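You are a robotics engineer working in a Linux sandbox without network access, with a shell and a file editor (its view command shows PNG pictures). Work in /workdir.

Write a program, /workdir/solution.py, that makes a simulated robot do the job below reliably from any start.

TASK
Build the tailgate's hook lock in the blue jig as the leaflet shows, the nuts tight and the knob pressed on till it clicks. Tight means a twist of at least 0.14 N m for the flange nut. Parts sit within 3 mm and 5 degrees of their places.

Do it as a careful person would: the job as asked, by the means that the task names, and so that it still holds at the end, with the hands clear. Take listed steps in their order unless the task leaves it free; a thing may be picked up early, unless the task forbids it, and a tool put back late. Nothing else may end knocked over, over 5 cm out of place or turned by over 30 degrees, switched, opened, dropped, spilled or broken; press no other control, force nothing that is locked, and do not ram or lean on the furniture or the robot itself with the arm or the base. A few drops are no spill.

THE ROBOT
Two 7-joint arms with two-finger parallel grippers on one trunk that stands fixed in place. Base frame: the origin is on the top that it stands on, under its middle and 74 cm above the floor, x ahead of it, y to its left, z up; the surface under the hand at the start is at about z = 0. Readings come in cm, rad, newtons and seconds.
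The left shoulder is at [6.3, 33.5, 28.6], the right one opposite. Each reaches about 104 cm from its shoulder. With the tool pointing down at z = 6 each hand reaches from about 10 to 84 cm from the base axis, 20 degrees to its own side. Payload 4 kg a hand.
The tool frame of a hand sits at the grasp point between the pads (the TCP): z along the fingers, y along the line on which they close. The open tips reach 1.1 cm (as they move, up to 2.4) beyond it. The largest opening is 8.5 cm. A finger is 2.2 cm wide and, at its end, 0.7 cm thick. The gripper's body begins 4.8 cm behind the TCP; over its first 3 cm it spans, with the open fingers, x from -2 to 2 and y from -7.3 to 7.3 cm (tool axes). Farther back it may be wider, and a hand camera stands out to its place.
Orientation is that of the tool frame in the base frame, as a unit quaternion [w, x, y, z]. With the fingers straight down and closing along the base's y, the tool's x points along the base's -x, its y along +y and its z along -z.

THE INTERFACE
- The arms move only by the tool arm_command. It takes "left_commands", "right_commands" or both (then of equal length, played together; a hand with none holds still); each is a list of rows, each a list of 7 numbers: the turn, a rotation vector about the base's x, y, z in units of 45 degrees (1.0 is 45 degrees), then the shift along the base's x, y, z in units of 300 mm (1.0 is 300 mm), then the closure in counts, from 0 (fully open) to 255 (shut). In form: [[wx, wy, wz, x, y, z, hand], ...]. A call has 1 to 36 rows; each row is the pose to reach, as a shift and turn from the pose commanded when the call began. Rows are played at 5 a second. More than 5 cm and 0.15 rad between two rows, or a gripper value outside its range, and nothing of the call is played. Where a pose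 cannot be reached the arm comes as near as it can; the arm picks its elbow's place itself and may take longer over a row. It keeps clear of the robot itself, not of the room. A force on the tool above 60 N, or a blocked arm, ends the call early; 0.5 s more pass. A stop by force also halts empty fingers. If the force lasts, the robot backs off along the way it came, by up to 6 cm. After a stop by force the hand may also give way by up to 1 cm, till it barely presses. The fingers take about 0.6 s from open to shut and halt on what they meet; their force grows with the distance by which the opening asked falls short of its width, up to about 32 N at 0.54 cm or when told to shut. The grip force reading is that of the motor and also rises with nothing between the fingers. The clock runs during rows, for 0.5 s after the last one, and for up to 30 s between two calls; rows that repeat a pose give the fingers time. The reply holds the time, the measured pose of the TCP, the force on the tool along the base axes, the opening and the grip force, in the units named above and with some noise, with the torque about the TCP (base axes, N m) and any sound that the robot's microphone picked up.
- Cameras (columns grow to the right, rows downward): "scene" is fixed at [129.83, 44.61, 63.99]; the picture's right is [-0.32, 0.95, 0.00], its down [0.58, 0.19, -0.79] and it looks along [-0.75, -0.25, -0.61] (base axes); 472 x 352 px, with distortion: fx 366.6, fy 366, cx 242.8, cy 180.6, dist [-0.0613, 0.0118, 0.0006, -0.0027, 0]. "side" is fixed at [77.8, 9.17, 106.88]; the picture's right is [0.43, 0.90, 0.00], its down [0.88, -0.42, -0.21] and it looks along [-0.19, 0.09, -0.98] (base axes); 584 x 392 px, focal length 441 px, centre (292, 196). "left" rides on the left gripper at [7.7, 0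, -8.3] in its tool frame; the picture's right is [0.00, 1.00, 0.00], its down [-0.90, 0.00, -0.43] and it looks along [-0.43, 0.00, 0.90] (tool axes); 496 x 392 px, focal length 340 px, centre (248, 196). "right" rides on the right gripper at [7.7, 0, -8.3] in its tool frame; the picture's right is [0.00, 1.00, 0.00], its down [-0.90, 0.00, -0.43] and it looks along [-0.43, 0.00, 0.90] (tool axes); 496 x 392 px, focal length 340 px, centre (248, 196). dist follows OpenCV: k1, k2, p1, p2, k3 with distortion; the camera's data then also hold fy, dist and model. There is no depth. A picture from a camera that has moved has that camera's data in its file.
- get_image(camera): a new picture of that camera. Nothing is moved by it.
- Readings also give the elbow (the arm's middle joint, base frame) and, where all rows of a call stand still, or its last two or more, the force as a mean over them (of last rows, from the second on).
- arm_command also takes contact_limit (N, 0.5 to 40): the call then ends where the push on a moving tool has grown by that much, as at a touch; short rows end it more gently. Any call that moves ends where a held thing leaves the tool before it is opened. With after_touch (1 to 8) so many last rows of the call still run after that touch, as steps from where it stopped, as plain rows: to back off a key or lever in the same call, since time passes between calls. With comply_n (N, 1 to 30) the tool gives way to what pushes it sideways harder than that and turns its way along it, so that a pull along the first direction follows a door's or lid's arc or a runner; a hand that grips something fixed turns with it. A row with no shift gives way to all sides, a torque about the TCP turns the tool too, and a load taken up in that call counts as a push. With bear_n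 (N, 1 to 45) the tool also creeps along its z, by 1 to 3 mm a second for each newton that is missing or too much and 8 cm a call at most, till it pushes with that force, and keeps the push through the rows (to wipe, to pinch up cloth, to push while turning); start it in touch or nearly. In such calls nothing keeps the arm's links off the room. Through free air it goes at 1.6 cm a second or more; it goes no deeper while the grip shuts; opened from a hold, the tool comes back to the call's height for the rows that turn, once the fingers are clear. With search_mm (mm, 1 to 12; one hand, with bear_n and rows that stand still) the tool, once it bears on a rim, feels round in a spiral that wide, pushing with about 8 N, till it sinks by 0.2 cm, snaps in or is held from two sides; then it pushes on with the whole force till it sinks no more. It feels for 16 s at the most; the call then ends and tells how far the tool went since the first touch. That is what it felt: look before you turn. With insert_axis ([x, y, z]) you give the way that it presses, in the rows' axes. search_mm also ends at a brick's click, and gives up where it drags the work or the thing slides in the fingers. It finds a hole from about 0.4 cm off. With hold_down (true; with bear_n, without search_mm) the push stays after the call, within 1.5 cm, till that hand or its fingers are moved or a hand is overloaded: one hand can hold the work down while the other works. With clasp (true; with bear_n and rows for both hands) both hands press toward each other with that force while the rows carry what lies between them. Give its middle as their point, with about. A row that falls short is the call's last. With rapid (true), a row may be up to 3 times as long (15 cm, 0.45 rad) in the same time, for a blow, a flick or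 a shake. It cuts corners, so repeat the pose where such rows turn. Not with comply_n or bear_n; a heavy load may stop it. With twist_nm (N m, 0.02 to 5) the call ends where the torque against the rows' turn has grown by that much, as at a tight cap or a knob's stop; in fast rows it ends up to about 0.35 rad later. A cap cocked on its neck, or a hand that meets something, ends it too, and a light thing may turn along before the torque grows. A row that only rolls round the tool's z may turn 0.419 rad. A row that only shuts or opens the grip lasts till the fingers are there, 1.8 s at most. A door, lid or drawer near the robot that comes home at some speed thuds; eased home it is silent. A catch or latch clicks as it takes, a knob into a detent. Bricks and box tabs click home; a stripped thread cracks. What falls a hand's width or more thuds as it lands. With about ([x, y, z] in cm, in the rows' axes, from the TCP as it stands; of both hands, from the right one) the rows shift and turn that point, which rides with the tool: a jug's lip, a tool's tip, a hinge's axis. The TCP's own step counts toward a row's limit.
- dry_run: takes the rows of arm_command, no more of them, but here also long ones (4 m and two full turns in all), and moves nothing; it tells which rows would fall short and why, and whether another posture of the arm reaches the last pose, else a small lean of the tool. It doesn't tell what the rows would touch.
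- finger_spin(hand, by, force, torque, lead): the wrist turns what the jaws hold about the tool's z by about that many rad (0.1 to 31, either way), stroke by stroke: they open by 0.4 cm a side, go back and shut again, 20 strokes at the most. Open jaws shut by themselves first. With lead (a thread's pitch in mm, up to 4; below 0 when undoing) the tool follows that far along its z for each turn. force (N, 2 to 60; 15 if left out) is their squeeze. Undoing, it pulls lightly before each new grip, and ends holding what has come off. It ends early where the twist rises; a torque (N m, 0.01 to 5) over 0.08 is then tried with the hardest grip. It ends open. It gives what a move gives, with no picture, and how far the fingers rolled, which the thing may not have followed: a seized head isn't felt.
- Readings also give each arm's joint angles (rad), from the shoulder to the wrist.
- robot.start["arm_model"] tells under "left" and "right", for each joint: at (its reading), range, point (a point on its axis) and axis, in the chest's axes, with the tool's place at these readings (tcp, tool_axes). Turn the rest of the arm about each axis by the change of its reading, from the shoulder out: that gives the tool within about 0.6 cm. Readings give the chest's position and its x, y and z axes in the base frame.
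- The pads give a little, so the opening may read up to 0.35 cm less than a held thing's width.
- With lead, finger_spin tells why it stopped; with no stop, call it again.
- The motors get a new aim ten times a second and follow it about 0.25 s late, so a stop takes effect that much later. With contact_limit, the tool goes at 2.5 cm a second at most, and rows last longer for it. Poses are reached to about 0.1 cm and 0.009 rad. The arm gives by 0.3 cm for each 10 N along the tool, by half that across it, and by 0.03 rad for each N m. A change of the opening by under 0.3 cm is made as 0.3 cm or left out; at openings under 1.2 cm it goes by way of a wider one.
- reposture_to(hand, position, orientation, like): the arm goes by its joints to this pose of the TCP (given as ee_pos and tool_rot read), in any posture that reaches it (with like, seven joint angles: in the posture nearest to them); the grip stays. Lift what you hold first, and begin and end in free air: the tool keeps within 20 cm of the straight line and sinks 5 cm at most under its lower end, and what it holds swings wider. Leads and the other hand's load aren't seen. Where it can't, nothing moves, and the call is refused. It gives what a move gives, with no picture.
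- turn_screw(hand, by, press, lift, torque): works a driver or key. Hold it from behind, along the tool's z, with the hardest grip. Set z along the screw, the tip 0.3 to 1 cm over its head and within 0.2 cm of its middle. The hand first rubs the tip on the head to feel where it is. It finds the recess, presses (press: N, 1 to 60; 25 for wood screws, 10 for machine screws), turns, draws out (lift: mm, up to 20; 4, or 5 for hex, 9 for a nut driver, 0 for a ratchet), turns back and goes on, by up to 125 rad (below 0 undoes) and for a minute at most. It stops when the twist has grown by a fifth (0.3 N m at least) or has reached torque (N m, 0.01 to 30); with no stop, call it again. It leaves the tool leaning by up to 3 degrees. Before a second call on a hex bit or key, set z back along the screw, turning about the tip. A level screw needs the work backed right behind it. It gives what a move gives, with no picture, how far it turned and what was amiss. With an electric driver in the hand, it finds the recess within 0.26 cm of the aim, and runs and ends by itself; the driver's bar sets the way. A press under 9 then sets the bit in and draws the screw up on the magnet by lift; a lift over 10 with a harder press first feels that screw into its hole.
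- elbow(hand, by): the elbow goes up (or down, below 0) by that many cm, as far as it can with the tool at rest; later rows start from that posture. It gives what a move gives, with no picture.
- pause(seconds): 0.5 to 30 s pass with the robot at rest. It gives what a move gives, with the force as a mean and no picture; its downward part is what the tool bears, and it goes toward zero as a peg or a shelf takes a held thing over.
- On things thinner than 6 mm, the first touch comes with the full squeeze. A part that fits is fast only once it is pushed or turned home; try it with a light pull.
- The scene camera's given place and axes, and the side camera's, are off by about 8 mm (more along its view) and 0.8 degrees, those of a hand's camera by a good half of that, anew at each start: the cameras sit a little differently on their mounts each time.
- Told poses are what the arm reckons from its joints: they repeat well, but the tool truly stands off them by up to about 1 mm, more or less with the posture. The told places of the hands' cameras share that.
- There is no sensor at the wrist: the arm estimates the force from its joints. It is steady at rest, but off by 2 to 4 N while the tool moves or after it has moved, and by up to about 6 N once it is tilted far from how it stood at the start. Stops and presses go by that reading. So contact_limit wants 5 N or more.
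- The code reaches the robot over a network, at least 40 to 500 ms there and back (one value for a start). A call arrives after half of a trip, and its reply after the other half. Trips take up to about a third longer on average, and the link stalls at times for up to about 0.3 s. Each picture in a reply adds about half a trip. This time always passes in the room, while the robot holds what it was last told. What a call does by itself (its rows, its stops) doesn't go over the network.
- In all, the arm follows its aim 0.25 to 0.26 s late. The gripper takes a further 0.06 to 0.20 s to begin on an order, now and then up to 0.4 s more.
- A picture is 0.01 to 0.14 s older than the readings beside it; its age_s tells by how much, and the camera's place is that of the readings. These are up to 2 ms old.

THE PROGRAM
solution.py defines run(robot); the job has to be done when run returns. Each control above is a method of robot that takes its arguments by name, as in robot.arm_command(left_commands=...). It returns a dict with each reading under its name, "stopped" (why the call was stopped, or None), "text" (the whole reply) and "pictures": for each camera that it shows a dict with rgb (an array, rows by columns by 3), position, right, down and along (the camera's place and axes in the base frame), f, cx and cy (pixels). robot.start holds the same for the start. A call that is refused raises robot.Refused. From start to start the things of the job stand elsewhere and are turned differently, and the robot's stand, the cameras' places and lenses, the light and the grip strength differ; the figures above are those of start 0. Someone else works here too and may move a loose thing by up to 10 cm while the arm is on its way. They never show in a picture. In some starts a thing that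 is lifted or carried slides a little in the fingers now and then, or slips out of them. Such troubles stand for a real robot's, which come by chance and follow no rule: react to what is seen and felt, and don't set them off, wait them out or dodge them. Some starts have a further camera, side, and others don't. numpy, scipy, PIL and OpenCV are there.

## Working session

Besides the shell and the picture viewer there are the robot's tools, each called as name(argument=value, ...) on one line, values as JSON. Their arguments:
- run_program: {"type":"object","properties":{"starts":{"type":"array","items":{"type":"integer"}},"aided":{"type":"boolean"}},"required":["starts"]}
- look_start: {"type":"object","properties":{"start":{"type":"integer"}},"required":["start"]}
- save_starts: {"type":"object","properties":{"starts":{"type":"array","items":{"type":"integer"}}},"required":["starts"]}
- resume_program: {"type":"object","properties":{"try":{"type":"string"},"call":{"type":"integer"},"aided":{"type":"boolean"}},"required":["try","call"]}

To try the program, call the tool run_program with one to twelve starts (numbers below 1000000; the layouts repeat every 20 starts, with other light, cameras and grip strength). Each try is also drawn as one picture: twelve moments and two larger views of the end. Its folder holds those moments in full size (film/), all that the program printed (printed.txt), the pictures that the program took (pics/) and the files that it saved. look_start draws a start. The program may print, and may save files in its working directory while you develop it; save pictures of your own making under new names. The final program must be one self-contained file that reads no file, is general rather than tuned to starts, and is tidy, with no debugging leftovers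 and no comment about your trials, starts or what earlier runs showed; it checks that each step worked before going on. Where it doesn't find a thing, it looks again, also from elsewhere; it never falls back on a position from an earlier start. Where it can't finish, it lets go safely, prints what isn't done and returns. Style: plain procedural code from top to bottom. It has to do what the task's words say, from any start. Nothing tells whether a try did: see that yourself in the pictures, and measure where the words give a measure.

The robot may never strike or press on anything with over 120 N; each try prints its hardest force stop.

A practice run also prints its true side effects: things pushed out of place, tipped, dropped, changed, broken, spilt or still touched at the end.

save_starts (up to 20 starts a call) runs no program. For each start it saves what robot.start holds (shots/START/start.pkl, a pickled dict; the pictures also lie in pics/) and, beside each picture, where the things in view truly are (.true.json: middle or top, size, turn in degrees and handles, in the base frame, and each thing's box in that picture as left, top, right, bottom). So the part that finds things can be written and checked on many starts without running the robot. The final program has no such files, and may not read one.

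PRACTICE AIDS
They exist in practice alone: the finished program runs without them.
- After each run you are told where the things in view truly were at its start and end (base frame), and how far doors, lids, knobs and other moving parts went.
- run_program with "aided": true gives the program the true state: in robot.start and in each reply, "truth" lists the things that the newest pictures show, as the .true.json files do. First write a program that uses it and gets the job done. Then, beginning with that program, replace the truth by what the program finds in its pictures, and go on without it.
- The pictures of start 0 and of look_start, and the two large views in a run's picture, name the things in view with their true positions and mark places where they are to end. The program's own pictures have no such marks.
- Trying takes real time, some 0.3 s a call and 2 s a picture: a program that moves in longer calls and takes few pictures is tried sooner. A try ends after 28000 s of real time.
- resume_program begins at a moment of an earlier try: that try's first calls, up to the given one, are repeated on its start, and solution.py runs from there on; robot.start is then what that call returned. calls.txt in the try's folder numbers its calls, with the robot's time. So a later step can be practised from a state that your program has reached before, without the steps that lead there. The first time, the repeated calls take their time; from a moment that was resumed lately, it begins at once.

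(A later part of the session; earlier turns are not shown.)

```bash
cd /workdir && cat src/e_look.py src/c_see.py; cat dev.py x_run.py 2>/dev/null || cat src/../dev.py
```

```text
# ---------------------------------------------------------------- Colours

# Bounds on log(red / green), log(blue / green) and log(green), each less that of the table's wood.
COLOURS = {
    "steel": ((-0.32, 0.1, -1.1), (-0.04, 0.47, 9)),
    "grey": ((-0.32, 0.1, -9), (0.06, 0.5, 0.05)),
    "black": ((-0.38, 0.0, -9), (0.1, 0.55, -0.3)),
    "white": ((-0.38, 0.1, 0.1), (-0.04, 0.52, 9)),
    "gold": ((-0.2, -9, -1.6), (0.45, -0.26, 9)),
    "brown": ((0.08, -0.5, -2), (0.45, -0.06, 9)),
    "blue": ((-1.2, 0.46, -1.2), (-0.28, 1.2, 9)),
    "red": ((0.5, -0.5, -9), (9, 0.6, 9)),
    "green": ((-9, -0.6, -9), (-0.45, 0.42, 9)),
}


def tints(image):
    red, green, blue = np.moveaxis(np.log(np.maximum(image, 0) + 4), -1, 0)
    return np.stack([red - green, blue - green, green], -1)


def table_grid(step):
    return np.stack(np.meshgrid(np.arange(15, 95, step), np.arange(-38, 38, step), 0.0), -1).reshape(-1, 3)


def wood_tint(views):
    found = []
    for view in views:
        pixels = project(view, table_grid(1.0))
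        column, row = pixels[in_picture(view, pixels)].T.astype(int)
        found.append(tints(view.image[row, column]))
    found = np.vstack(found)
    return np.median(found[(found[:, 1] < -0.15) & (found[:, 2] > 3.3)], 0)


def coloured(view, colour):
    low, high = COLOURS[colour]
    tint = tints(view.image) - view.wood
    return ((tint > low) & (tint < high)).all(-1)


def find_by_colour(colour, corners, views, poses):
    """The pose at which a four-cornered face has the colour along its border and nothing beside it has."""
    middle = corners.mean(0)
    border = np.linspace(corners, np.roll(corners, 1, 0), 13)[1:-1].reshape(-1, 3)
    inward = unit(middle - (corners + np.roll(corners, 1, 0)) / 2)
    step = np.tile(inward, (11, 1)) * 0.6
    points, sign = apply(poses, np.vstack([border + step, border - step])), np.repeat([1, -1], len(border))
    score = np.zeros(len(poses))
    for view in views:
        mask = cv2.GaussianBlur(coloured(view, colour).astype(np.float32), (0, 0), 1)
        pixels = project(view, points)
        seen = in_picture(view, pixels)
        pixels = np.where(seen[..., None], pixels + 0.5, 0).astype(int)
        score += (seen * (mask[pixels[..., 1], pixels[..., 0]] - 0.5)) @ sign
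    return poses[np.argmax(score)], score.max() / len(border)


def poses_round(pose, reach, turn, count=9):
    span = np.linspace(-1, 1, count)
    return pose_grid(pose[0, 3] + reach * span, pose[1, 3] + reach * span, yaw_of(pose) + turn * span)


# ---------------------------------------------------------------- Taking pictures

def make_view(picture):
    """A picture without its lens's distortion, with the camera's pose as told."""
    centre, focal = np.array([picture["cx"], picture["cy"]]) - 0.5, picture["f"]
    rgb = picture["rgb"]
    if "dist" in picture:
        lens, ideal = (np.array([[focal, 0, centre[0]], [0, fy, centre[1]], [0, 0, 1]]) for fy in (picture.get("fy", focal), focal))
        rgb = cv2.undistort(rgb, lens, np.array(picture["dist"], float), None, ideal)
    axes = Rotation.from_matrix(np.c_[picture["right"], picture["down"], picture["along"]]).as_matrix()
    return SimpleNamespace(image=cv2.GaussianBlur(rgb.astype(np.float32), (0, 0), 0.6), focal=focal, centre=centre,
                           camera=frame(picture["position"], axes), blockers=[])


def snap():
    """A picture from the hand camera."""
    view = make_view(S.robot.get_image(camera=S.hand)["pictures"][S.hand])
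    S.slips.append(change(view.camera, tool() @ MOUNT))  # the camera's told pose is off by a steady amount
    view.told, view.opening, view.wood = view.camera, opening(), S.wood
    return placed(view)


def placed(view):
    view.tool = nudged(view.told, np.median(S.slips, 0)) @ inv(MOUNT)
    view.camera = view.tool @ S.mount
    view.blockers = solids(finger_solids(view.opening), view.tool)
    return view


def cheapest(costs, extra_cost, batch=60):
    """The index with the least cost, and that cost; extra_cost is dear and is asked for as few as can be."""
    order, best, least = np.argsort(costs), None, np.inf
    for first in range(0, len(order), batch):
        group = order[first:first + batch]
        group = group[costs[group] < least]
        if not len(group):
            break
        total = costs[group] + extra_cost(group)
        if total.min() < least:
            best, least = group[np.argmin(total)], total.min()
    return best, least


def strain(margin):
    """The cost of a posture near the joints' limits."""
    return np.where(margin > 0.06, 8 * np.maximum(0, 0.4 - margin) ** 2, np.inf)


def look_at(point, distance, like=None, unlike=(), subject=None, slant=0.25):
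    """Takes a picture of a point, from a posture near the pose like and from other sides than the views unlike."""
    yaw, lean, aside, stretch = (values.ravel() for values in np.meshgrid(
        np.arange(24) * np.pi / 12, np.radians([-40, -27, -14, 0, 13, 26, 40, 55]), (-0.2, 0, 0.2), (1, 1.3, 1.7)))
    turn = attitude(yaw, lean)
    if like is not None:
        turn[lean == 0] = about(2, wrap(yaw[lean == 0]) / 3) @ like[:3, :3]
    ray = np.einsum("nij,nj->ni", turn @ S.mount[:3, :3], unit(np.c_[aside, 0 * aside - 0.08, 0 * aside + 1]))
    eyes = point - ray * distance * stretch[:, None]
    poses = frame(eyes - turn @ S.mount[:3, 3], turn)
    joints, margin = joints_for(poses)
    wanted = reading("joint angles") if like is None else joints_for(like)[0]
    steep = np.arccos(-ray[:, 2])
    costs = (strain(margin) + joint_distance(joints, wanted) * (0.4 if like is None else 1) + 0.15 * joint_distance(joints, reading("joint angles"))
             + 2 * np.maximum(0, steep - slant) ** 2 + 1.5 * (stretch - 1) + abs(aside))
    for view in unlike:
        costs += 12 * np.maximum(0, 0.36 - norm(ray - unit(point - view.camera[:3, 3]), axis=1))
    blockers = obstacles(subject)

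    def in_the_way(group):
        covered = [hidden(point[None] + 0.3 * UP, eye, blockers)[0] for eye in eyes[group]]
        return np.where(free_room(poses[group]) > 1.2, 3.0 * np.array(covered), np.inf)

    best, _ = cheapest(costs, in_the_way, 20)
    return [snap()] if best is not None and travel(poses[best]) else []


# ---------------------------------------------------------------- Setting up

def new_thing(kind, pose, match=1.0):
    thing = SimpleNamespace(kind=kind, pose=pose, match=match, built=False, failed=[], tries=0)
    S.things.append(thing)
    return thing


def find_roughly(thing, colour, corners, views, poses=None):
    """Places a thing by the colour of a four-cornered face, at or near its known pose; tells whether it was seen."""
    if poses is not None:
        thing.pose = find_by_colour(colour, corners, views, poses)[0]
    for reach, turn in ((5, 0.15), (1.2, 0.04), (0.3, 0.01)):
        thing.pose, score = find_by_colour(colour, corners, views, poses_round(thing.pose, reach, turn, 13))
    return score > 0.25


def find_jig(views, poses=None):
    return find_roughly(S.jig, "blue", box(-15, 15, -6.8, 6.8, 0, 1)[[1, 5, 7, 3]], views, poses)


def find_leaflet(views, poses=None):
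    return find_roughly(S.leaflet, "white", LEAFLET, views, poses)


def plain_views(pictures):
    """Views with their cameras' poses as told, each with the wood's tint as it shows there."""
    views = [make_view(picture) for picture in pictures.values()]
    for view in views:
        view.wood = wood_tint([view])
    return views


def rest_other_arm():
    """Lifts the idle arm over the leaflet and draws it back to its own side; tells whether it got there."""
    S.hand = "right" if S.side > 0 else "left"
    S.aim = start = tool()
    for place in ((*start[:2, 3], 38), (46, -27 * S.side, 43)):
        glide(frame(place, start[:3, :3]))
    rested = tool()[1, 3] * S.side < -24
    S.hand = "left" if S.side > 0 else "right"
    S.aim = tool()
    return rested


def pad_shape(width):
    tip, y = tip_at(width) + 0.02, width / 2 + 0.04
    pad = slab([(x, z, 0.5) for x in (-0.6, 0.6) for z in (tip - 0.5, tip - 3.25)], y, y + 0.67)[:, [0, 2, 1]]
    pads = shape([pad, pad * (1, -1, 1)], spacing=0.15)
    pads.edges = pads.edges[pads.edges[:, 0, 2] > tip - 2.6]
    return pads


def calibrate(views):
    """Finds how the hand camera sits on its mount, from the jig's edges and the finger pads."""
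    pads, plate = pad_shape(views[0].opening), shape([box(-15, 15, -6.8, 6.8, 0.98, 1)], spacing=0.5)
    slack = (5, 5, 0.1, 1e-5, 1e-5, 0.1, 0.3, 0.3, 0.3, 0.01, 0.01, 0.01)
    masks = [[cv2.GaussianBlur(np.repeat(200 * mask[..., None], 3, 2).astype(np.float32), (0, 0), 1)
              for mask in (coloured(view, "blue"), coloured(view, "black"))] for view in views]
    for reach in (20, 12, 7, 4, 3, 2, 1.5, 1.5):
        found = []
        for view, (blue, black) in zip(views, masks):
            placed(view)
            rough = reach > 3
            outer = SimpleNamespace(**{**vars(view), "image": blue if rough else view.image})
            points, directions = outline(plate if rough else S.shapes["jig"], S.jig.pose, outer)
            offset, slope, weight = seek_edges(outer, points, directions, reach)
            lever = np.cross(points - view.camera[:3, 3], slope)
            found.append(np.c_[slope, np.cross(points - S.jig.pose[:3, 3], slope), -slope @ view.tool[:3, :3], -lever @ view.tool[:3, :3], offset, weight])
            inner = SimpleNamespace(**{**vars(view), "image": black if rough else view.image, "camera": S.mount, "blockers": []})
            rows = contour(pads, S.mount[:3, 3])
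            rows = rows[np.einsum("nd,nkd->nk", S.mount[:3, 3] - rows[:, 0], rows[:, 2:]).min(1) < 0]
            points, directions = visible(pads, np.eye(4), inner, rows, ())
            offset, slope, weight = seek_edges(inner, points, directions, reach)
            found.append(np.c_[0 * slope, 0 * slope, -slope, -np.cross(points - S.mount[:3, 3], slope), offset, 0.3 * weight])
        found = np.vstack(found)
        drift = np.r_[0, 0, S.jig.pose[2, 3], 0, 0, 0, change(MOUNT, S.mount)]
        step = solve(found[:, :12], found[:, 12], found[:, 13], reach, slack, drift)
        S.jig.pose, S.mount = nudged(S.jig.pose, step[:6]), nudged(S.mount, step[6:])
        if reach == 4:
            turned = [S.jig.pose, S.jig.pose @ flat(0, 0, 0, np.pi)]
            S.jig.pose = max(turned, key=lambda pose: support(S.shapes["jig"], pose, views))
    S.table = S.jig.pose[2, 3]
    return support(S.shapes["jig"], S.jig.pose, [placed(view) for view in views]) > 0.5


def view_jig():
    """Pictures of the jig from all round, near and far."""
    views, middle = [], S.jig.pose[:3, 3]
    outward = np.arctan2(*(middle - shoulder())[1::-1])
    for along, yaw, lean, distance in ((-9, -135, 5, 21), (9, -90, 0, 28), (9, -45, 25, 19), (0, 0, 25, 36),
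                                       (-8, 0, -10, 24), (-9, 45, 20, 19), (0, 90, 30, 30), (9, 135, 5, 21)):
        turn = attitude(outward + np.radians(yaw), np.radians(lean))
        eye = middle + (along, 0, 1) - turn @ MOUNT[:3, 2] * distance
        pose = frame(eye - turn @ MOUNT[:3, 3], turn)
        if joints_for(pose)[1] > 0.06 and free_room(pose[None])[0] > 1.5 and travel(pose):
            views.append(snap())
    return views


def table_side():
    """The middle of the table's working side, and its reach in x and y."""
    return (51, 12 * S.side), (57, 32)


def view_table(shift=0.0):
    """Pictures that cover the table on the jig's side."""
    spots = [(96, 30), (88, 18), (96, 6), (82, -2), (70, 10), (76, 30), (54, 30), (48, 6), (30, 28), (26, 4), (14, -4), (4, 14),
             (10, 22), (16, 34)]
    return [view for x, y in spots for view in look_at(np.array([x + shift, (y - shift) * S.side, S.table]), 33)]


# ---------------------------------------------------------------- Matching shapes to pictures

def project(view, points):
    local = apply(inv(view.camera), points)
    return local[..., :2] / np.maximum(local[..., 2:], 0.1) * view.focal + view.centre


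def in_picture(view, pixels, border=3):
    return ((pixels > border) & (pixels < np.array(view.image.shape[1::-1]) - 1 - border)).all(-1)


def sample(image, pixels):
    return cv2.remap(image, pixels.astype(np.float32), None, cv2.INTER_CUBIC,
                     borderMode=cv2.BORDER_REPLICATE)


def solids(body, pose):
    """The planes of a placed body's pieces, each set with a ball that holds the piece."""
    return [(planes @ inv(pose), apply(pose, piece.mean(0)), norm(piece - piece.mean(0), axis=1).max())
            for planes, piece in zip(body.planes, body.pieces)]


def hidden(points, eye, blockers):
    """Which points a blocker hides from the eye."""
    covered, ray = np.zeros(len(points), bool), unit(points - eye)
    for planes, middle, radius in blockers:
        along = ray @ (middle - eye)
        near = np.flatnonzero(~covered & ((middle - eye) @ (middle - eye) - along ** 2 < radius ** 2))
        if len(near):
            here = points[near] @ planes[:, :3].T + planes[:, 3] + 0.015
            there = planes[:, :3] @ eye + planes[:, 3] + 0.015
            cut = here / np.where(here == there, 1e-9, here - there)
            covered[near] = (~((here > 0) & (there > 0)).any(1)
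                             & (np.where(here > 0, cut, 0).max(1) < np.where(there > 0, cut, 1).min(1)))
    return covered


def visible(body, pose, view, rows, blockers):
    """Of rows that begin with a point and a direction on a body, those in view, in the base frame."""
    points, directions = apply(pose, rows[:, 0]), rows[:, 1] @ pose[:3, :3].T
    seen = in_picture(view, project(view, points))
    seen[seen] = ~hidden(points[seen], view.camera[:3, 3], [*view.blockers, *solids(body, pose), *blockers])
    return points[seen], directions[seen]


def contour(body, eye):
    """The edges that show from an eye in the body's frame: its silhouette and its sharp creases."""
    points, _, first, second = body.edges.transpose(1, 0, 2)
    front, back = (((eye - points) * normal).sum(1) > 0 for normal in (first, second))
    return body.edges[(front != back) | (front & ((first * second).sum(1) < 0.8))]


def outline(body, pose, view, blockers=()):
    return visible(body, pose, view, contour(body, apply(inv(pose), view.camera[:3, 3])), blockers)


def contrast(step, level):
    """The strength of a colour step; a change of hue counts for more than one of shade."""
    shade = step.mean(-1, keepdims=True)
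    return np.sqrt(shade[..., 0] ** 2 + 4 * ((step - shade) ** 2).mean(-1)) / (level + 20)


def seek_edges(view, points, directions, reach):
    """Seeks an edge within reach pixels across each point.

    Gives how far off it is, how a shift of the point changes that, and how clear the edge is.
    """
    if not len(points):
        return np.zeros(0), np.zeros((0, 3)), np.zeros(0)
    pixels = project(view, points)
    along = unit(project(view, points + 0.01 * directions) - pixels)
    across = np.c_[-along[:, 1], along[:, 0]]
    steps = np.arange(-reach - 1.5, reach + 1.6, 0.5)
    lines = pixels[:, None] + steps[:, None] * across[:, None]
    profile = sum(sample(view.image, lines + k * along[:, None]) for k in (-1, 0, 1)) / 3
    strength = contrast(profile[:, 2:] - profile[:, :-2], profile.mean((1, 2))[:, None])
    peaks = (strength[:, 1:-1] >= strength[:, :-2]) & (strength[:, 1:-1] > strength[:, 2:])
    best = np.argmax(peaks * np.minimum(strength[:, 1:-1], 0.15) * np.exp(-(steps[2:-2] / reach) ** 2), 1)
    row = np.arange(len(points))
    before, peak, after = strength[row, best], strength[row, best + 1], strength[row, best + 2]
    offset = steps[2:-2][best] + 0.25 * (before - after) / np.minimum(before - 2 * peak + after, -1e-9)
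    found = peaks[row, best] & (peak > 0.025)
    local = apply(inv(view.camera), points)
    slope = np.c_[across, -(across * local[:, :2]).sum(1) / local[:, 2]] * view.focal / local[:, 2:]
    return found * offset, slope @ view.camera[:3, :3].T, found * np.minimum(peak / 0.08, 1)


def solve(slopes, offsets, weights, reach, slack, drift):
    """The step that best explains the offsets, leaves outliers out and keeps the drift in its slack."""
    step, stiffness = np.zeros(len(slack)), 1 / np.square(slack)
    for scale in np.geomspace(reach, max(0.45, reach / 6), 8):
        pull = slopes.T * weights / (1 + ((offsets - slopes @ step) / scale) ** 2)
        step = np.linalg.solve(pull @ slopes + np.diag(stiffness), pull @ offsets - stiffness * drift)
    return step


def fit(parts, views, pivot, slack, blockers=(), reaches=(4, 3, 2, 1.5)):
    """The motion that brings the outlines of parts, as (body, pose), onto the edges in the views.

    The slack tells how freely they may shift along the pivot's axes and turn about them.
    """
    step, motion = np.zeros(6), np.eye(4)
    for reach in reaches:
        found, moved = [], [(body, motion @ pose) for body, pose in parts]
        each_other = [solid for part in moved for solid in solids(*part)] if len(parts) > 1 else []
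        for view in views:
            outlines = [outline(*part, view, [*blockers, *each_other]) for part in moved]
            points, directions = (np.vstack(column) for column in zip(*outlines))
            offset, slope, weight = seek_edges(view, points, directions, reach)
            slope = slope @ pivot[:3, :3]
            found.append(np.c_[slope, np.cross(apply(inv(pivot), points) - step[:3], slope), offset, weight])
        found = np.vstack(found)
        step += solve(found[:, :6], found[:, 6], found[:, 7], reach, slack, step)
        motion = pivot @ frame(step[:3], rot(step[3:])) @ inv(pivot)
    return motion


def support(body, pose, views, blockers=()):
    """The share of a body's outline that lies on edges in the views."""
    hits = [np.zeros(1)]
    for view in views:
        offset, _, weight = seek_edges(view, *outline(body, pose, view, blockers), 2)
        hits.append(np.minimum(1, 1.5 * weight) * (abs(offset) < 1.1))
    return np.concatenate(hits).mean()
import pickle, time, copy, os, traceback, glob
np.set_printoptions(precision=3, suppress=True, linewidth=200)
def log(*a):
    with open('log.txt', 'a') as f: print(*a, file=f)
def note(*a): log('   #', *[round(float(x), 3) if isinstance(x, (float, np.floating)) else x for x in a])
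def short(t):
    import re
    t = re.sub(r' \((left|right) hand\)', '', t).replace('the force on the tool changed by as much as was asked', 'TOUCH'); return re.sub('; the commanded pose.*', '', t)[:300]
class Spy:
    def __init__(s, robot, n=0): s.r = robot; s.start = robot.start; s.Refused = robot.Refused; s.n = n
    def __getattr__(s, name):
        def call(**kw):
            s.n += 1
            try: r = getattr(s.r, name)(**kw)
            except s.Refused as e:
                s.n -= 1; log(s.n, name, 'REFUSED', str(e)[:200], np.array(kw.get('position', 0)), np.array(kw.get('like', 0)), S.reply[S.hand + '_joint angles']); raise
            h = getattr(S, 'hand', 'left')
            if name == 'get_image': log(s.n, 'image', kw['camera']); s.truth = r.get('truth'); return r
            rows = kw.get(h + '_commands'); opt = {k: v for k, v in kw.items() if 'commands' not in k and k not in ('hand', 'orientation', 'like', 'position')}
            d = f"{len(rows)}r d={np.array(rows[-1][3:6]) * 30} w={np.array(rows[-1][:3]) * np.pi / 4} g={rows[-1][6]}" if rows else ''
            if h + '_ee_pos' in r:
                extra = [l for l in r['text'].split('\n') if l.strip() and not l.startswith(('left_', 'right_', 't:', 'chest', 'left joints', 'right joints', 'stop'))]
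                log(s.n, f"t={r['t']}", name[:6], d, opt or '', '->', r[h + '_ee_pos'], 'F', r[h + '_ft_force'], 'T', r[h + '_torque'], 'op', r[h + '_opening'], r[h + '_gripper_force'], short(r['stopped'] or ''), '|', ' / '.join(extra)[:400])
            return r
        return call
def state():
    d = {k: v for k, v in vars(S).items() if k not in ('robot', 'shapes', 'reply')}
    d['reply'] = {k: v for k, v in S.reply.items() if k not in ('pictures', 'truth')}; return d
def checkpoint(tag):
    os.makedirs('cp', exist_ok=True); pickle.dump(state(), open(f'cp/{S.robot.n}.pkl', 'wb')); log('CHECKPOINT', S.robot.n, tag)
def restore(robot, run, n):
    vars(S).clear(); vars(S).update(pickle.load(open(f'/workdir/runs/{run}/cp/{n}.pkl', 'rb'))); S.shapes = make_shapes(); S.robot = Spy(robot, n); S.aim = getattr(S, 'aim', tool())
_make_view, _snap = make_view, snap
def make_view(picture):
    global LAST; LAST = picture; return _make_view(picture)
def snap():
    v = _snap(); os.makedirs('views', exist_ok=True)
    pickle.dump(({k: x for k, x in LAST.items() if k != 'rgb'}, cv2.imencode('.png', LAST['rgb'])[1], v.opening, state()), open(f'views/{S.robot.n}.pkl', 'wb')); return v
def moment(q, load=0.0):
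    up, fo = np.sin(q[..., 1]), np.sin(q[..., 1] + q[..., 3]); T = pose_at(q); out = unit((T[..., :3, 3] - WRIST * T[..., :3, 2] - shoulder()) * (1, 1, 0))
    ha = (T[..., :3, 2] * out).sum(-1)
    return 9.81 * (2.05 * up + .97 * fo + .31 * ha) + load * (.4208 * up + .3143 * fo + .31 * ha)
def wide_grip(view):
    body, pose = S.shapes[S.held.kind], view.tool @ S.grip; pivot = view.tool @ frame((0, 0, tip_at(view.opening) - 0.9)); best = []
    for a in (0, -.1, .1, -.2, .2, -.3, .3):
        for b in (0, -.1, .1):
            p = pivot @ frame(turn=rot([b, a, 0])) @ inv(pivot) @ pose
            p = fit([(body, p)], [view], pivot, (.05, .05, .05, .05, .05, .05), reaches=(12, 8, 5, 3, 2, 1.5)) @ p; best.append((support(body, p, [view]), p))
    m, p = max(best, key=lambda x: x[0]); return m, change(np.eye(4), inv(pivot) @ p @ inv(pose) @ pivot)
_run, _do_step = run, do_step
def do_step(number):
    checkpoint(f'step {number} {STEPS[number][0]}'); return _do_step(number)
def run(robot):
    try: _run(Spy(robot))
    except Exception: traceback.print_exc(); log(traceback.format_exc())
    checkpoint('end'); print(len(S.built), S.reply['t'], round(time.process_time()))
```

run_program(starts=[47,30,40,48,52,54])

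```text
start 47: the program ran to its end; ended at 1530 s after 587 calls; force stops 0; side effects: none; picture: runs/026_start47/film.png
truly, at the start (base frame, cm): back plate middle [90.3, 2.8, 2.8], turned -160.0 degrees; lock hook middle [76.4, 18.7, 0.5], turned 155.0 degrees; lock lever middle [77.7, 31.8, 1.4], turned 25.0 degrees; link bar middle [37.3, 30.2, 0.4], turned -85.0 degrees; pivot bush middle [29.8, 38.1, 1.7], turned -168.0 degrees; thrust washer middle [51.4, 32.1, 1.4], turned 179.0 degrees; spacer collar middle [27.7, 28.7, 0.9], turned -99.0 degrees; link pin middle [27.5, 33.0, 3.9], turned 180.0 degrees; pivot bush middle [15.3, 24.9, 1.7], turned -45.0 degrees; thrust washer middle [45.0, 31.5, 1.4], turned 180.0 degrees; spacer collar middle [47.4, 25.2, 0.9], turned -105.0 degrees; link pin middle [22.0, 33.0, 3.9], turned -180.0 degrees; rubber buffer middle [53.0, 5.1, 1.7], turned -72.0 degrees; cover plate middle [22.6, 9.3, 1.2], turned 180.0 degrees; safety pin middle [26.9, 21.9, 0.8], turned 154.0 degrees; flange nut middle [18.9, -3.0, 0.7], turned 174.0 degrees
truly, at the end (base frame, cm): back plate middle [49.2, 15.9, 3.8], turned 180.0 degrees; lock hook middle [57.9, 16.4, 2.2], turned -180.0 degrees; lock lever middle [42.3, 17.0, 3.1], turned 179.0 degrees; link bar middle [50.0, 18.8, 3.1], turned -180.0 degrees; pivot bush middle [54.2, 15.6, 2.9], turned 110.0 degrees; thrust washer middle [54.2, 15.7, 1.5], turned 179.0 degrees; spacer collar middle [45.8, 15.7, 3.6], turned 81.0 degrees; pivot bush middle [45.8, 15.7, 3.0], turned 90.0 degrees; thrust washer middle [45.9, 15.7, 1.5], turned 11.0 degrees; spacer collar middle [54.2, 15.6, 3.6], turned 68.0 degrees; link pin middle [53.3, 18.9,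 3.1], turned 151.0 degrees; rubber buffer middle [50.0, 13.1, 3.0], turned -178.0 degrees; cover plate middle [48.7, 16.2, 5.8], turned 179.0 degrees; safety pin middle [42.7, 15.7, 4.0], turned 123.0 degrees; flange nut middle [45.8, 15.7, 5.6], turned -109.0 degrees; flange nut middle [50.0, 13.1, 5.6], turned -169.0 degrees
The lock is built.
19 1529.8 76

start 30: the program ran to its end; ended at 1518 s after 580 calls; force stops 0; side effects: none; picture: runs/026_start30/film.png
truly, at the start (base frame, cm): back plate middle [85.3, 7.1, 2.8], turned -105.0 degrees; lock hook middle [76.7, 24.7, 0.5], turned 179.0 degrees; lock lever middle [90.1, 25.6, 1.4], turned 90.0 degrees; link bar middle [60.3, 28.3, 0.4], turned 67.0 degrees; pivot bush middle [30.3, 25.0, 1.7], turned -142.0 degrees; thrust washer middle [51.0, 31.5, 1.4], turned 180.0 degrees; spacer collar middle [24.9, 27.0, 0.9], turned 81.0 degrees; link pin middle [27.5, 33.0, 3.9], turned 180.0 degrees; pivot bush middle [35.3, 36.1, 1.7], turned -142.0 degrees; thrust washer middle [45.0, 31.5, 1.4], turned 180.0 degrees; spacer collar middle [-0.3, 23.5, 0.9], turned 47.0 degrees; link pin middle [22.0, 33.0, 3.9], turned -180.0 degrees; rubber buffer middle [39.6, 5.1, 1.7], turned -38.0 degrees; cover plate middle [19.9, 8.1, 1.2], turned -180.0 degrees; safety pin middle [32.8, 19.5, 1.3], turned -100.0 degrees; flange nut middle [25.2, 20.6, 0.7], turned -2.0 degrees
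truly, at the end (base frame, cm): back plate middle [49.2, 15.9, 3.8], turned 180.0 degrees; lock hook middle [58.0, 16.4, 2.2], turned 180.0 degrees; lock lever middle [42.1, 17.1, 3.1], turned -180.0 degrees; link bar middle [49.9, 19.0, 3.1], turned -1.0 degrees; pivot bush middle [45.7, 15.8, 3.0], turned 35.0 degrees; thrust washer middle [54.2, 15.7, 1.5], turned -47.0 degrees; spacer collar middle [54.2, 15.7, 3.6], turned -160.0 degrees; link pin middle [46.5, 19.0, 3.1], turned 35.0 degrees; pivot bush middle [54.2, 15.7, 2.9], turned -23.0 degrees; thrust washer middle [45.8, 15.8, 1.5], turned 30.0 degrees; link pin middle [53.4, 18.9, 3.1], turned 146.0 degrees; rubber buffer middle [50.0, 13.1, 3.0], turned 20.0 degrees; cover plate middle [48.7, 16.2, 5.8], turned 179.0 degrees; safety pin middle [42.6, 15.8, 4.0], turned 108.0 degrees; flange nut middle [50.0, 13.1, 5.6], turned -169.0 degrees; flange nut middle [54.2, 15.7, 5.6], turned 132.0 degrees
The lock is built.
19 1518.3 73

start 40: the program ran to its end; ended at 1535 s after 558 calls; force stops 0; side effects: none; picture: runs/026_start40/film.png
truly, at the start (base frame, cm): back plate middle [82.4, -2.2, 2.8], turned 140.0 degrees; lock hook middle [88.6, 16.7, 0.5], turned -33.0 degrees; lock lever middle [84.0, 30.6, 1.4], turned 149.0 degrees; link bar middle [70.0, 22.5, 0.4], turned 111.0 degrees; pivot bush middle [36.1, 32.9, 1.7], turned 175.0 degrees; thrust washer middle [51.0, 31.5, 1.4], turned 180.0 degrees; spacer collar middle [39.8, 36.2, 0.9], turned -83.0 degrees; link pin middle [27.5, 33.0, 3.9], turned 180.0 degrees; pivot bush middle [41.4, 24.6, 1.7], turned 140.0 degrees; thrust washer middle [45.0, 31.5, 1.4], turned 180.0 degrees; spacer collar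 middle [8.2, 11.0, 0.9], turned 162.0 degrees; link pin middle [22.0, 33.0, 3.9], turned -180.0 degrees; rubber buffer middle [55.3, 4.6, 1.7], turned -59.0 degrees; cover plate middle [23.6, 16.3, 1.2], turned -176.0 degrees; safety pin middle [12.4, 20.2, 0.8], turned 0.0 degrees; flange nut middle [56.5, 26.0, 0.7], turned -85.0 degrees
truly, at the end (base frame, cm): back plate middle [49.2, 15.8, 3.8], turned -180.0 degrees; lock hook middle [57.9, 16.4, 2.2], turned -180.0 degrees; lock lever middle [42.3, 17.0, 3.1], turned -180.0 degrees; link bar middle [50.0, 18.9, 3.1], turned -180.0 degrees; pivot bush middle [45.8, 15.7, 3.0], turned 28.0 degrees; thrust washer middle [54.2, 15.7, 1.5], turned -27.0 degrees; spacer collar middle [54.1, 15.7, 3.6], turned -139.0 degrees; link pin middle [53.3, 18.9, 3.1], turned 119.0 degrees; thrust washer middle [45.8, 15.7, 1.5], turned -17.0 degrees; spacer collar middle [45.8, 15.7, 3.6], turned 88.0 degrees; link pin middle [46.6, 18.9, 3.1], turned 29.0 degrees; rubber buffer middle [50.0, 13.0, 3.0], turned -72.0 degrees; cover plate middle [48.7, 16.1, 5.8], turned -180.0 degrees; safety pin middle [42.8, 15.6, 4.0], turned 160.0 degrees; flange nut middle [54.2, 15.7, 5.6], turned -167.0 degrees; flange nut middle [50.0, 13.1, 5.6], turned 12.0 degrees
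The lock is built.
19 1534.5 63

start 48: the program ran to its end; ended at 1576 s after 597 calls; force stops 0; side effects: none; picture: runs/026_start48/film.png
truly, at the start (base frame, cm): back plate middle [81.0, 0.5, 2.8], turned -74.0 degrees; lock hook middle [78.1, 19.4, 0.5], turned 141.0 degrees; lock lever middle [93.3, 25.5, 1.4], turned 158.0 degrees; link bar middle [62.2, 33.8, 0.4], turned 161.0 degrees; pivot bush middle [13.5, 5.3, 1.7], turned -13.0 degrees; thrust washer middle [51.0, 31.5, 1.4], turned 180.0 degrees; spacer collar middle [37.0, 35.9, 0.9], turned 124.0 degrees; link pin middle [27.5, 33.0, 3.9], turned 180.0 degrees; pivot bush middle [29.2, 28.2, 1.7], turned -173.0 degrees; thrust washer middle [44.5, 32.0, 1.4], turned -176.0 degrees; spacer collar middle [18.8, 23.5, 0.9], turned 154.0 degrees; link pin middle [22.0, 33.0, 3.9], turned -180.0 degrees; rubber buffer middle [11.9, 19.3, 1.7], turned -118.0 degrees; cover plate middle [24.3, 12.5, 1.2], turned -173.0 degrees; safety pin middle [20.1, -7.1, 0.8], turned 36.0 degrees; flange nut middle [6.7, 12.7, 0.7], turned -100.0 degrees
truly, at the end (base frame, cm): back plate middle [49.2, 15.9, 3.8], turned 179.0 degrees; lock hook middle [58.0, 16.4, 2.2], turned 179.0 degrees; lock lever middle [42.3, 17.1, 3.1], turned 180.0 degrees; link bar middle [49.9, 18.9, 3.1], turned 180.0 degrees; pivot bush middle [54.2, 15.6, 2.9], turned -114.0 degrees; thrust washer middle [54.2, 15.7, 1.5], turned 60.0 degrees; spacer collar middle [54.1, 15.6, 3.6], turned -84.0 degrees; link pin middle [53.4, 18.9, 3.1], turned 122.0 degrees; pivot bush middle [45.8, 15.7, 3.0], turned -97.0 degrees; thrust washer middle [45.8, 15.7, 1.5], turned 45.0 degrees; spacer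 collar middle [45.8, 15.8, 3.6], turned 50.0 degrees; link pin middle [46.6, 19.0, 3.1], turned 33.0 degrees; rubber buffer middle [50.0, 13.1, 3.0], turned -149.0 degrees; cover plate middle [48.8, 16.2, 5.8], turned 179.0 degrees; safety pin middle [42.8, 15.8, 4.0], turned -79.0 degrees; flange nut middle [50.0, 13.1, 5.6], turned 12.0 degrees
The lock is built.
19 1575.8 85

start 52: the program ran to its end; ended at 1467 s after 565 calls; force stops 0; side effects: none; picture: runs/026_start52/film.png
truly, at the start (base frame, cm): back plate middle [14.2, 0.6, 2.8], turned -62.0 degrees; lock hook middle [22.8, -28.0, 0.5], turned 33.0 degrees; lock lever middle [31.6, -7.0, 1.4], turned 60.0 degrees; link bar middle [37.8, -31.1, 0.4], turned 81.0 degrees; pivot bush middle [53.5, -26.1, 1.7], turned -173.0 degrees; thrust washer middle [49.0, -31.5, 1.4], turned 0.0 degrees; spacer collar middle [98.9, -7.8, 0.9], turned -48.0 degrees; link pin middle [72.5, -33.0, 3.9], turned 0.0 degrees; pivot bush middle [76.8, -28.0, 1.7], turned -122.0 degrees; thrust washer middle [54.8, -31.0, 1.4], turned 1.0 degrees; spacer collar middle [79.8, -23.5, 0.9], turned 58.0 degrees; link pin middle [78.0, -33.0, 3.9], turned 0.0 degrees; rubber buffer middle [60.9, -1.3, 1.7], turned 156.0 degrees; cover plate middle [85.5, -8.3, 1.2], turned -118.0 degrees; safety pin middle [65.2, -30.2, 0.8], turned -153.0 degrees; flange nut middle [70.8, -10.3, 0.7], turned 91.0 degrees
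truly, at the end (base frame, cm): back plate middle [50.8, -15.9, 3.8], turned 0.0 degrees; lock hook middle [42.0, -16.5, 2.2], turned 0.0 degrees; lock lever middle [57.8, -17.1, 3.1], turned 0.0 degrees; link bar middle [50.1, -19.0, 3.1], turned -179.0 degrees; thrust washer middle [54.3, -15.8, 1.5], turned 180.0 degrees; spacer collar middle [54.3, -15.8, 3.6], turned 25.0 degrees; pivot bush middle [54.2, -15.8, 3.0], turned -167.0 degrees; thrust washer middle [45.8, -15.7, 1.5], turned 135.0 degrees; spacer collar middle [45.9, -15.7, 3.6], turned 175.0 degrees; rubber buffer middle [50.0, -13.1, 3.0], turned -19.0 degrees; cover plate middle [51.3, -16.2, 5.8], turned 0.0 degrees; safety pin middle [57.3, -15.8, 4.0], turned 78.0 degrees; flange nut middle [54.2, -15.7, 5.6], turned -168.0 degrees; flange nut middle [50.0, -13.1, 5.6], turned 131.0 degrees; flange nut middle [45.8, -15.7, 5.6], turned 73.0 degrees; lever knob middle [62.3, -15.7, 4.6], turned -156.0 degrees
The lock is built.
19 1466.7 77

start 54: the program ran to its end; ended at 1530 s after 598 calls; force stops 0; side effects: none; picture: runs/026_start54/film.png
truly, at the start (base frame, cm): back plate middle [86.4, 9.0, 2.8], turned -159.0 degrees; lock hook middle [77.1, 27.1, 0.5], turned 176.0 degrees; lock lever middle [79.9, 36.2, 1.4], turned -174.0 degrees; link bar middle [68.9, 9.4, 0.4], turned 35.0 degrees; pivot bush middle [15.6, 22.8, 1.7], turned 155.0 degrees; thrust washer middle [51.0, 31.5, 1.4], turned 180.0 degrees; spacer collar middle [10.6, 26.0, 0.9], turned -138.0 degrees; link pin middle [27.5, 33.0, 3.9], turned 180.0 degrees; pivot bush middle [58.1, 28.0, 1.7], turned -152.0 degrees; thrust washer middle [45.4, 31.9, 1.4], turned -175.0 degrees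; spacer collar middle [32.2, 35.9, 0.9], turned -75.0 degrees; rubber buffer middle [65.8, 37.4, 1.7], turned -95.0 degrees; cover plate middle [14.6, -3.5, 1.2], turned -143.0 degrees; safety pin middle [36.9, 30.5, 0.8], turned -51.0 degrees; flange nut middle [24.1, 25.6, 0.7], turned 31.0 degrees; flange nut middle [29.9, 23.3, 0.7], turned 152.0 degrees
truly, at the end (base frame, cm): back plate middle [49.2, 15.9, 3.8], turned 180.0 degrees; lock hook middle [58.0, 16.4, 2.2], turned -180.0 degrees; lock lever middle [42.3, 17.1, 3.1], turned 179.0 degrees; link bar middle [50.0, 18.9, 3.1], turned 1.0 degrees; thrust washer middle [54.3, 15.7, 1.5], turned -46.0 degrees; spacer collar middle [45.8, 15.7, 3.6], turned 151.0 degrees; pivot bush middle [54.2, 15.7, 2.9], turned -104.0 degrees; thrust washer middle [45.8, 15.7, 1.5], turned -176.0 degrees; spacer collar middle [54.2, 15.6, 3.6], turned -144.0 degrees; rubber buffer middle [50.0, 13.1, 3.0], turned 81.0 degrees; cover plate middle [48.8, 16.1, 5.8], turned 180.0 degrees; safety pin middle [42.8, 15.7, 4.0], turned 154.0 degrees; flange nut middle [50.0, 13.1, 5.6], turned 71.0 degrees; flange nut middle [45.8, 15.7, 5.6], turned -48.0 degrees; flange nut middle [54.2, 15.7, 5.6], turned 32.0 degrees; lever knob middle [37.8, 15.8, 4.6], turned -170.0 degrees
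The lock is built.
19 1529.5 64
```

```bash
cd /workdir && python sm.py 026 && cp -r src src_026
```

```text
026_start30 | The lock is built. / 19 1518.3 73 | plans 23 stuck 4 refused 0 slides 0 | 199[6lever]still=0.06 203[6lever]review=0.03 567[18knob]seat[-0.043, -0.009, -0.295]
026_start40 | The lock is built. / 19 1534.5 63 | plans 20 stuck 9 refused 1 slides 2 | 92[1buffer]seat[0.027, 0.002, 0.275] 260[7hook]seat[0.231, -0.017, 2.368] 271[7hook]seat[0.091, 0.035, 2.148]
026_start47 | The lock is built. / 19 1529.8 76 | plans 23 stuck 4 refused 1 slides 0 | missing ['bush'] 52[]closer(15,25)->0.95 75[0back]review-link=0.00 75[0back]review-link=0.00 409[14nut]still=0.06 457[15nut]review-nut=0.00 573[18knob]seat[-0.107, -0.071, -0.267]
026_start48 | The lock is built. / 19 1575.8 85 | plans 23 stuck 4 refused 1 slides 1 | 304[10link]review-collar=0.02 374[13cover]review=0.06
026_start52 | The lock is built. / 19 1466.7 77 | plans 19 stuck 3 refused 0 slides 0 | missing ['bush'] 81[]closer(54,-26)->0.36 87[]closer(77,-28)->0.93 118[1buffer]review=0.02 551[18knob]seat[0.182, 0.085, -0.276]
026_start54 | The lock is built. / 19 1529.5 64 | plans 24 stuck 2 refused 1 slides 0 | 82[1buffer]still=0.01 86[1buffer]review=0.01 263[8link]!left the tool 263[8link]SLIP[69, 9, 7] 371[12collar]!left the tool 371[12collar]SLIP[11, 26, 3] 531[17safety]!left the tool 531[17safety]SLIP[39, 32, 2] 584[18knob]seat[-0.032, 0.027, -0.289]
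```

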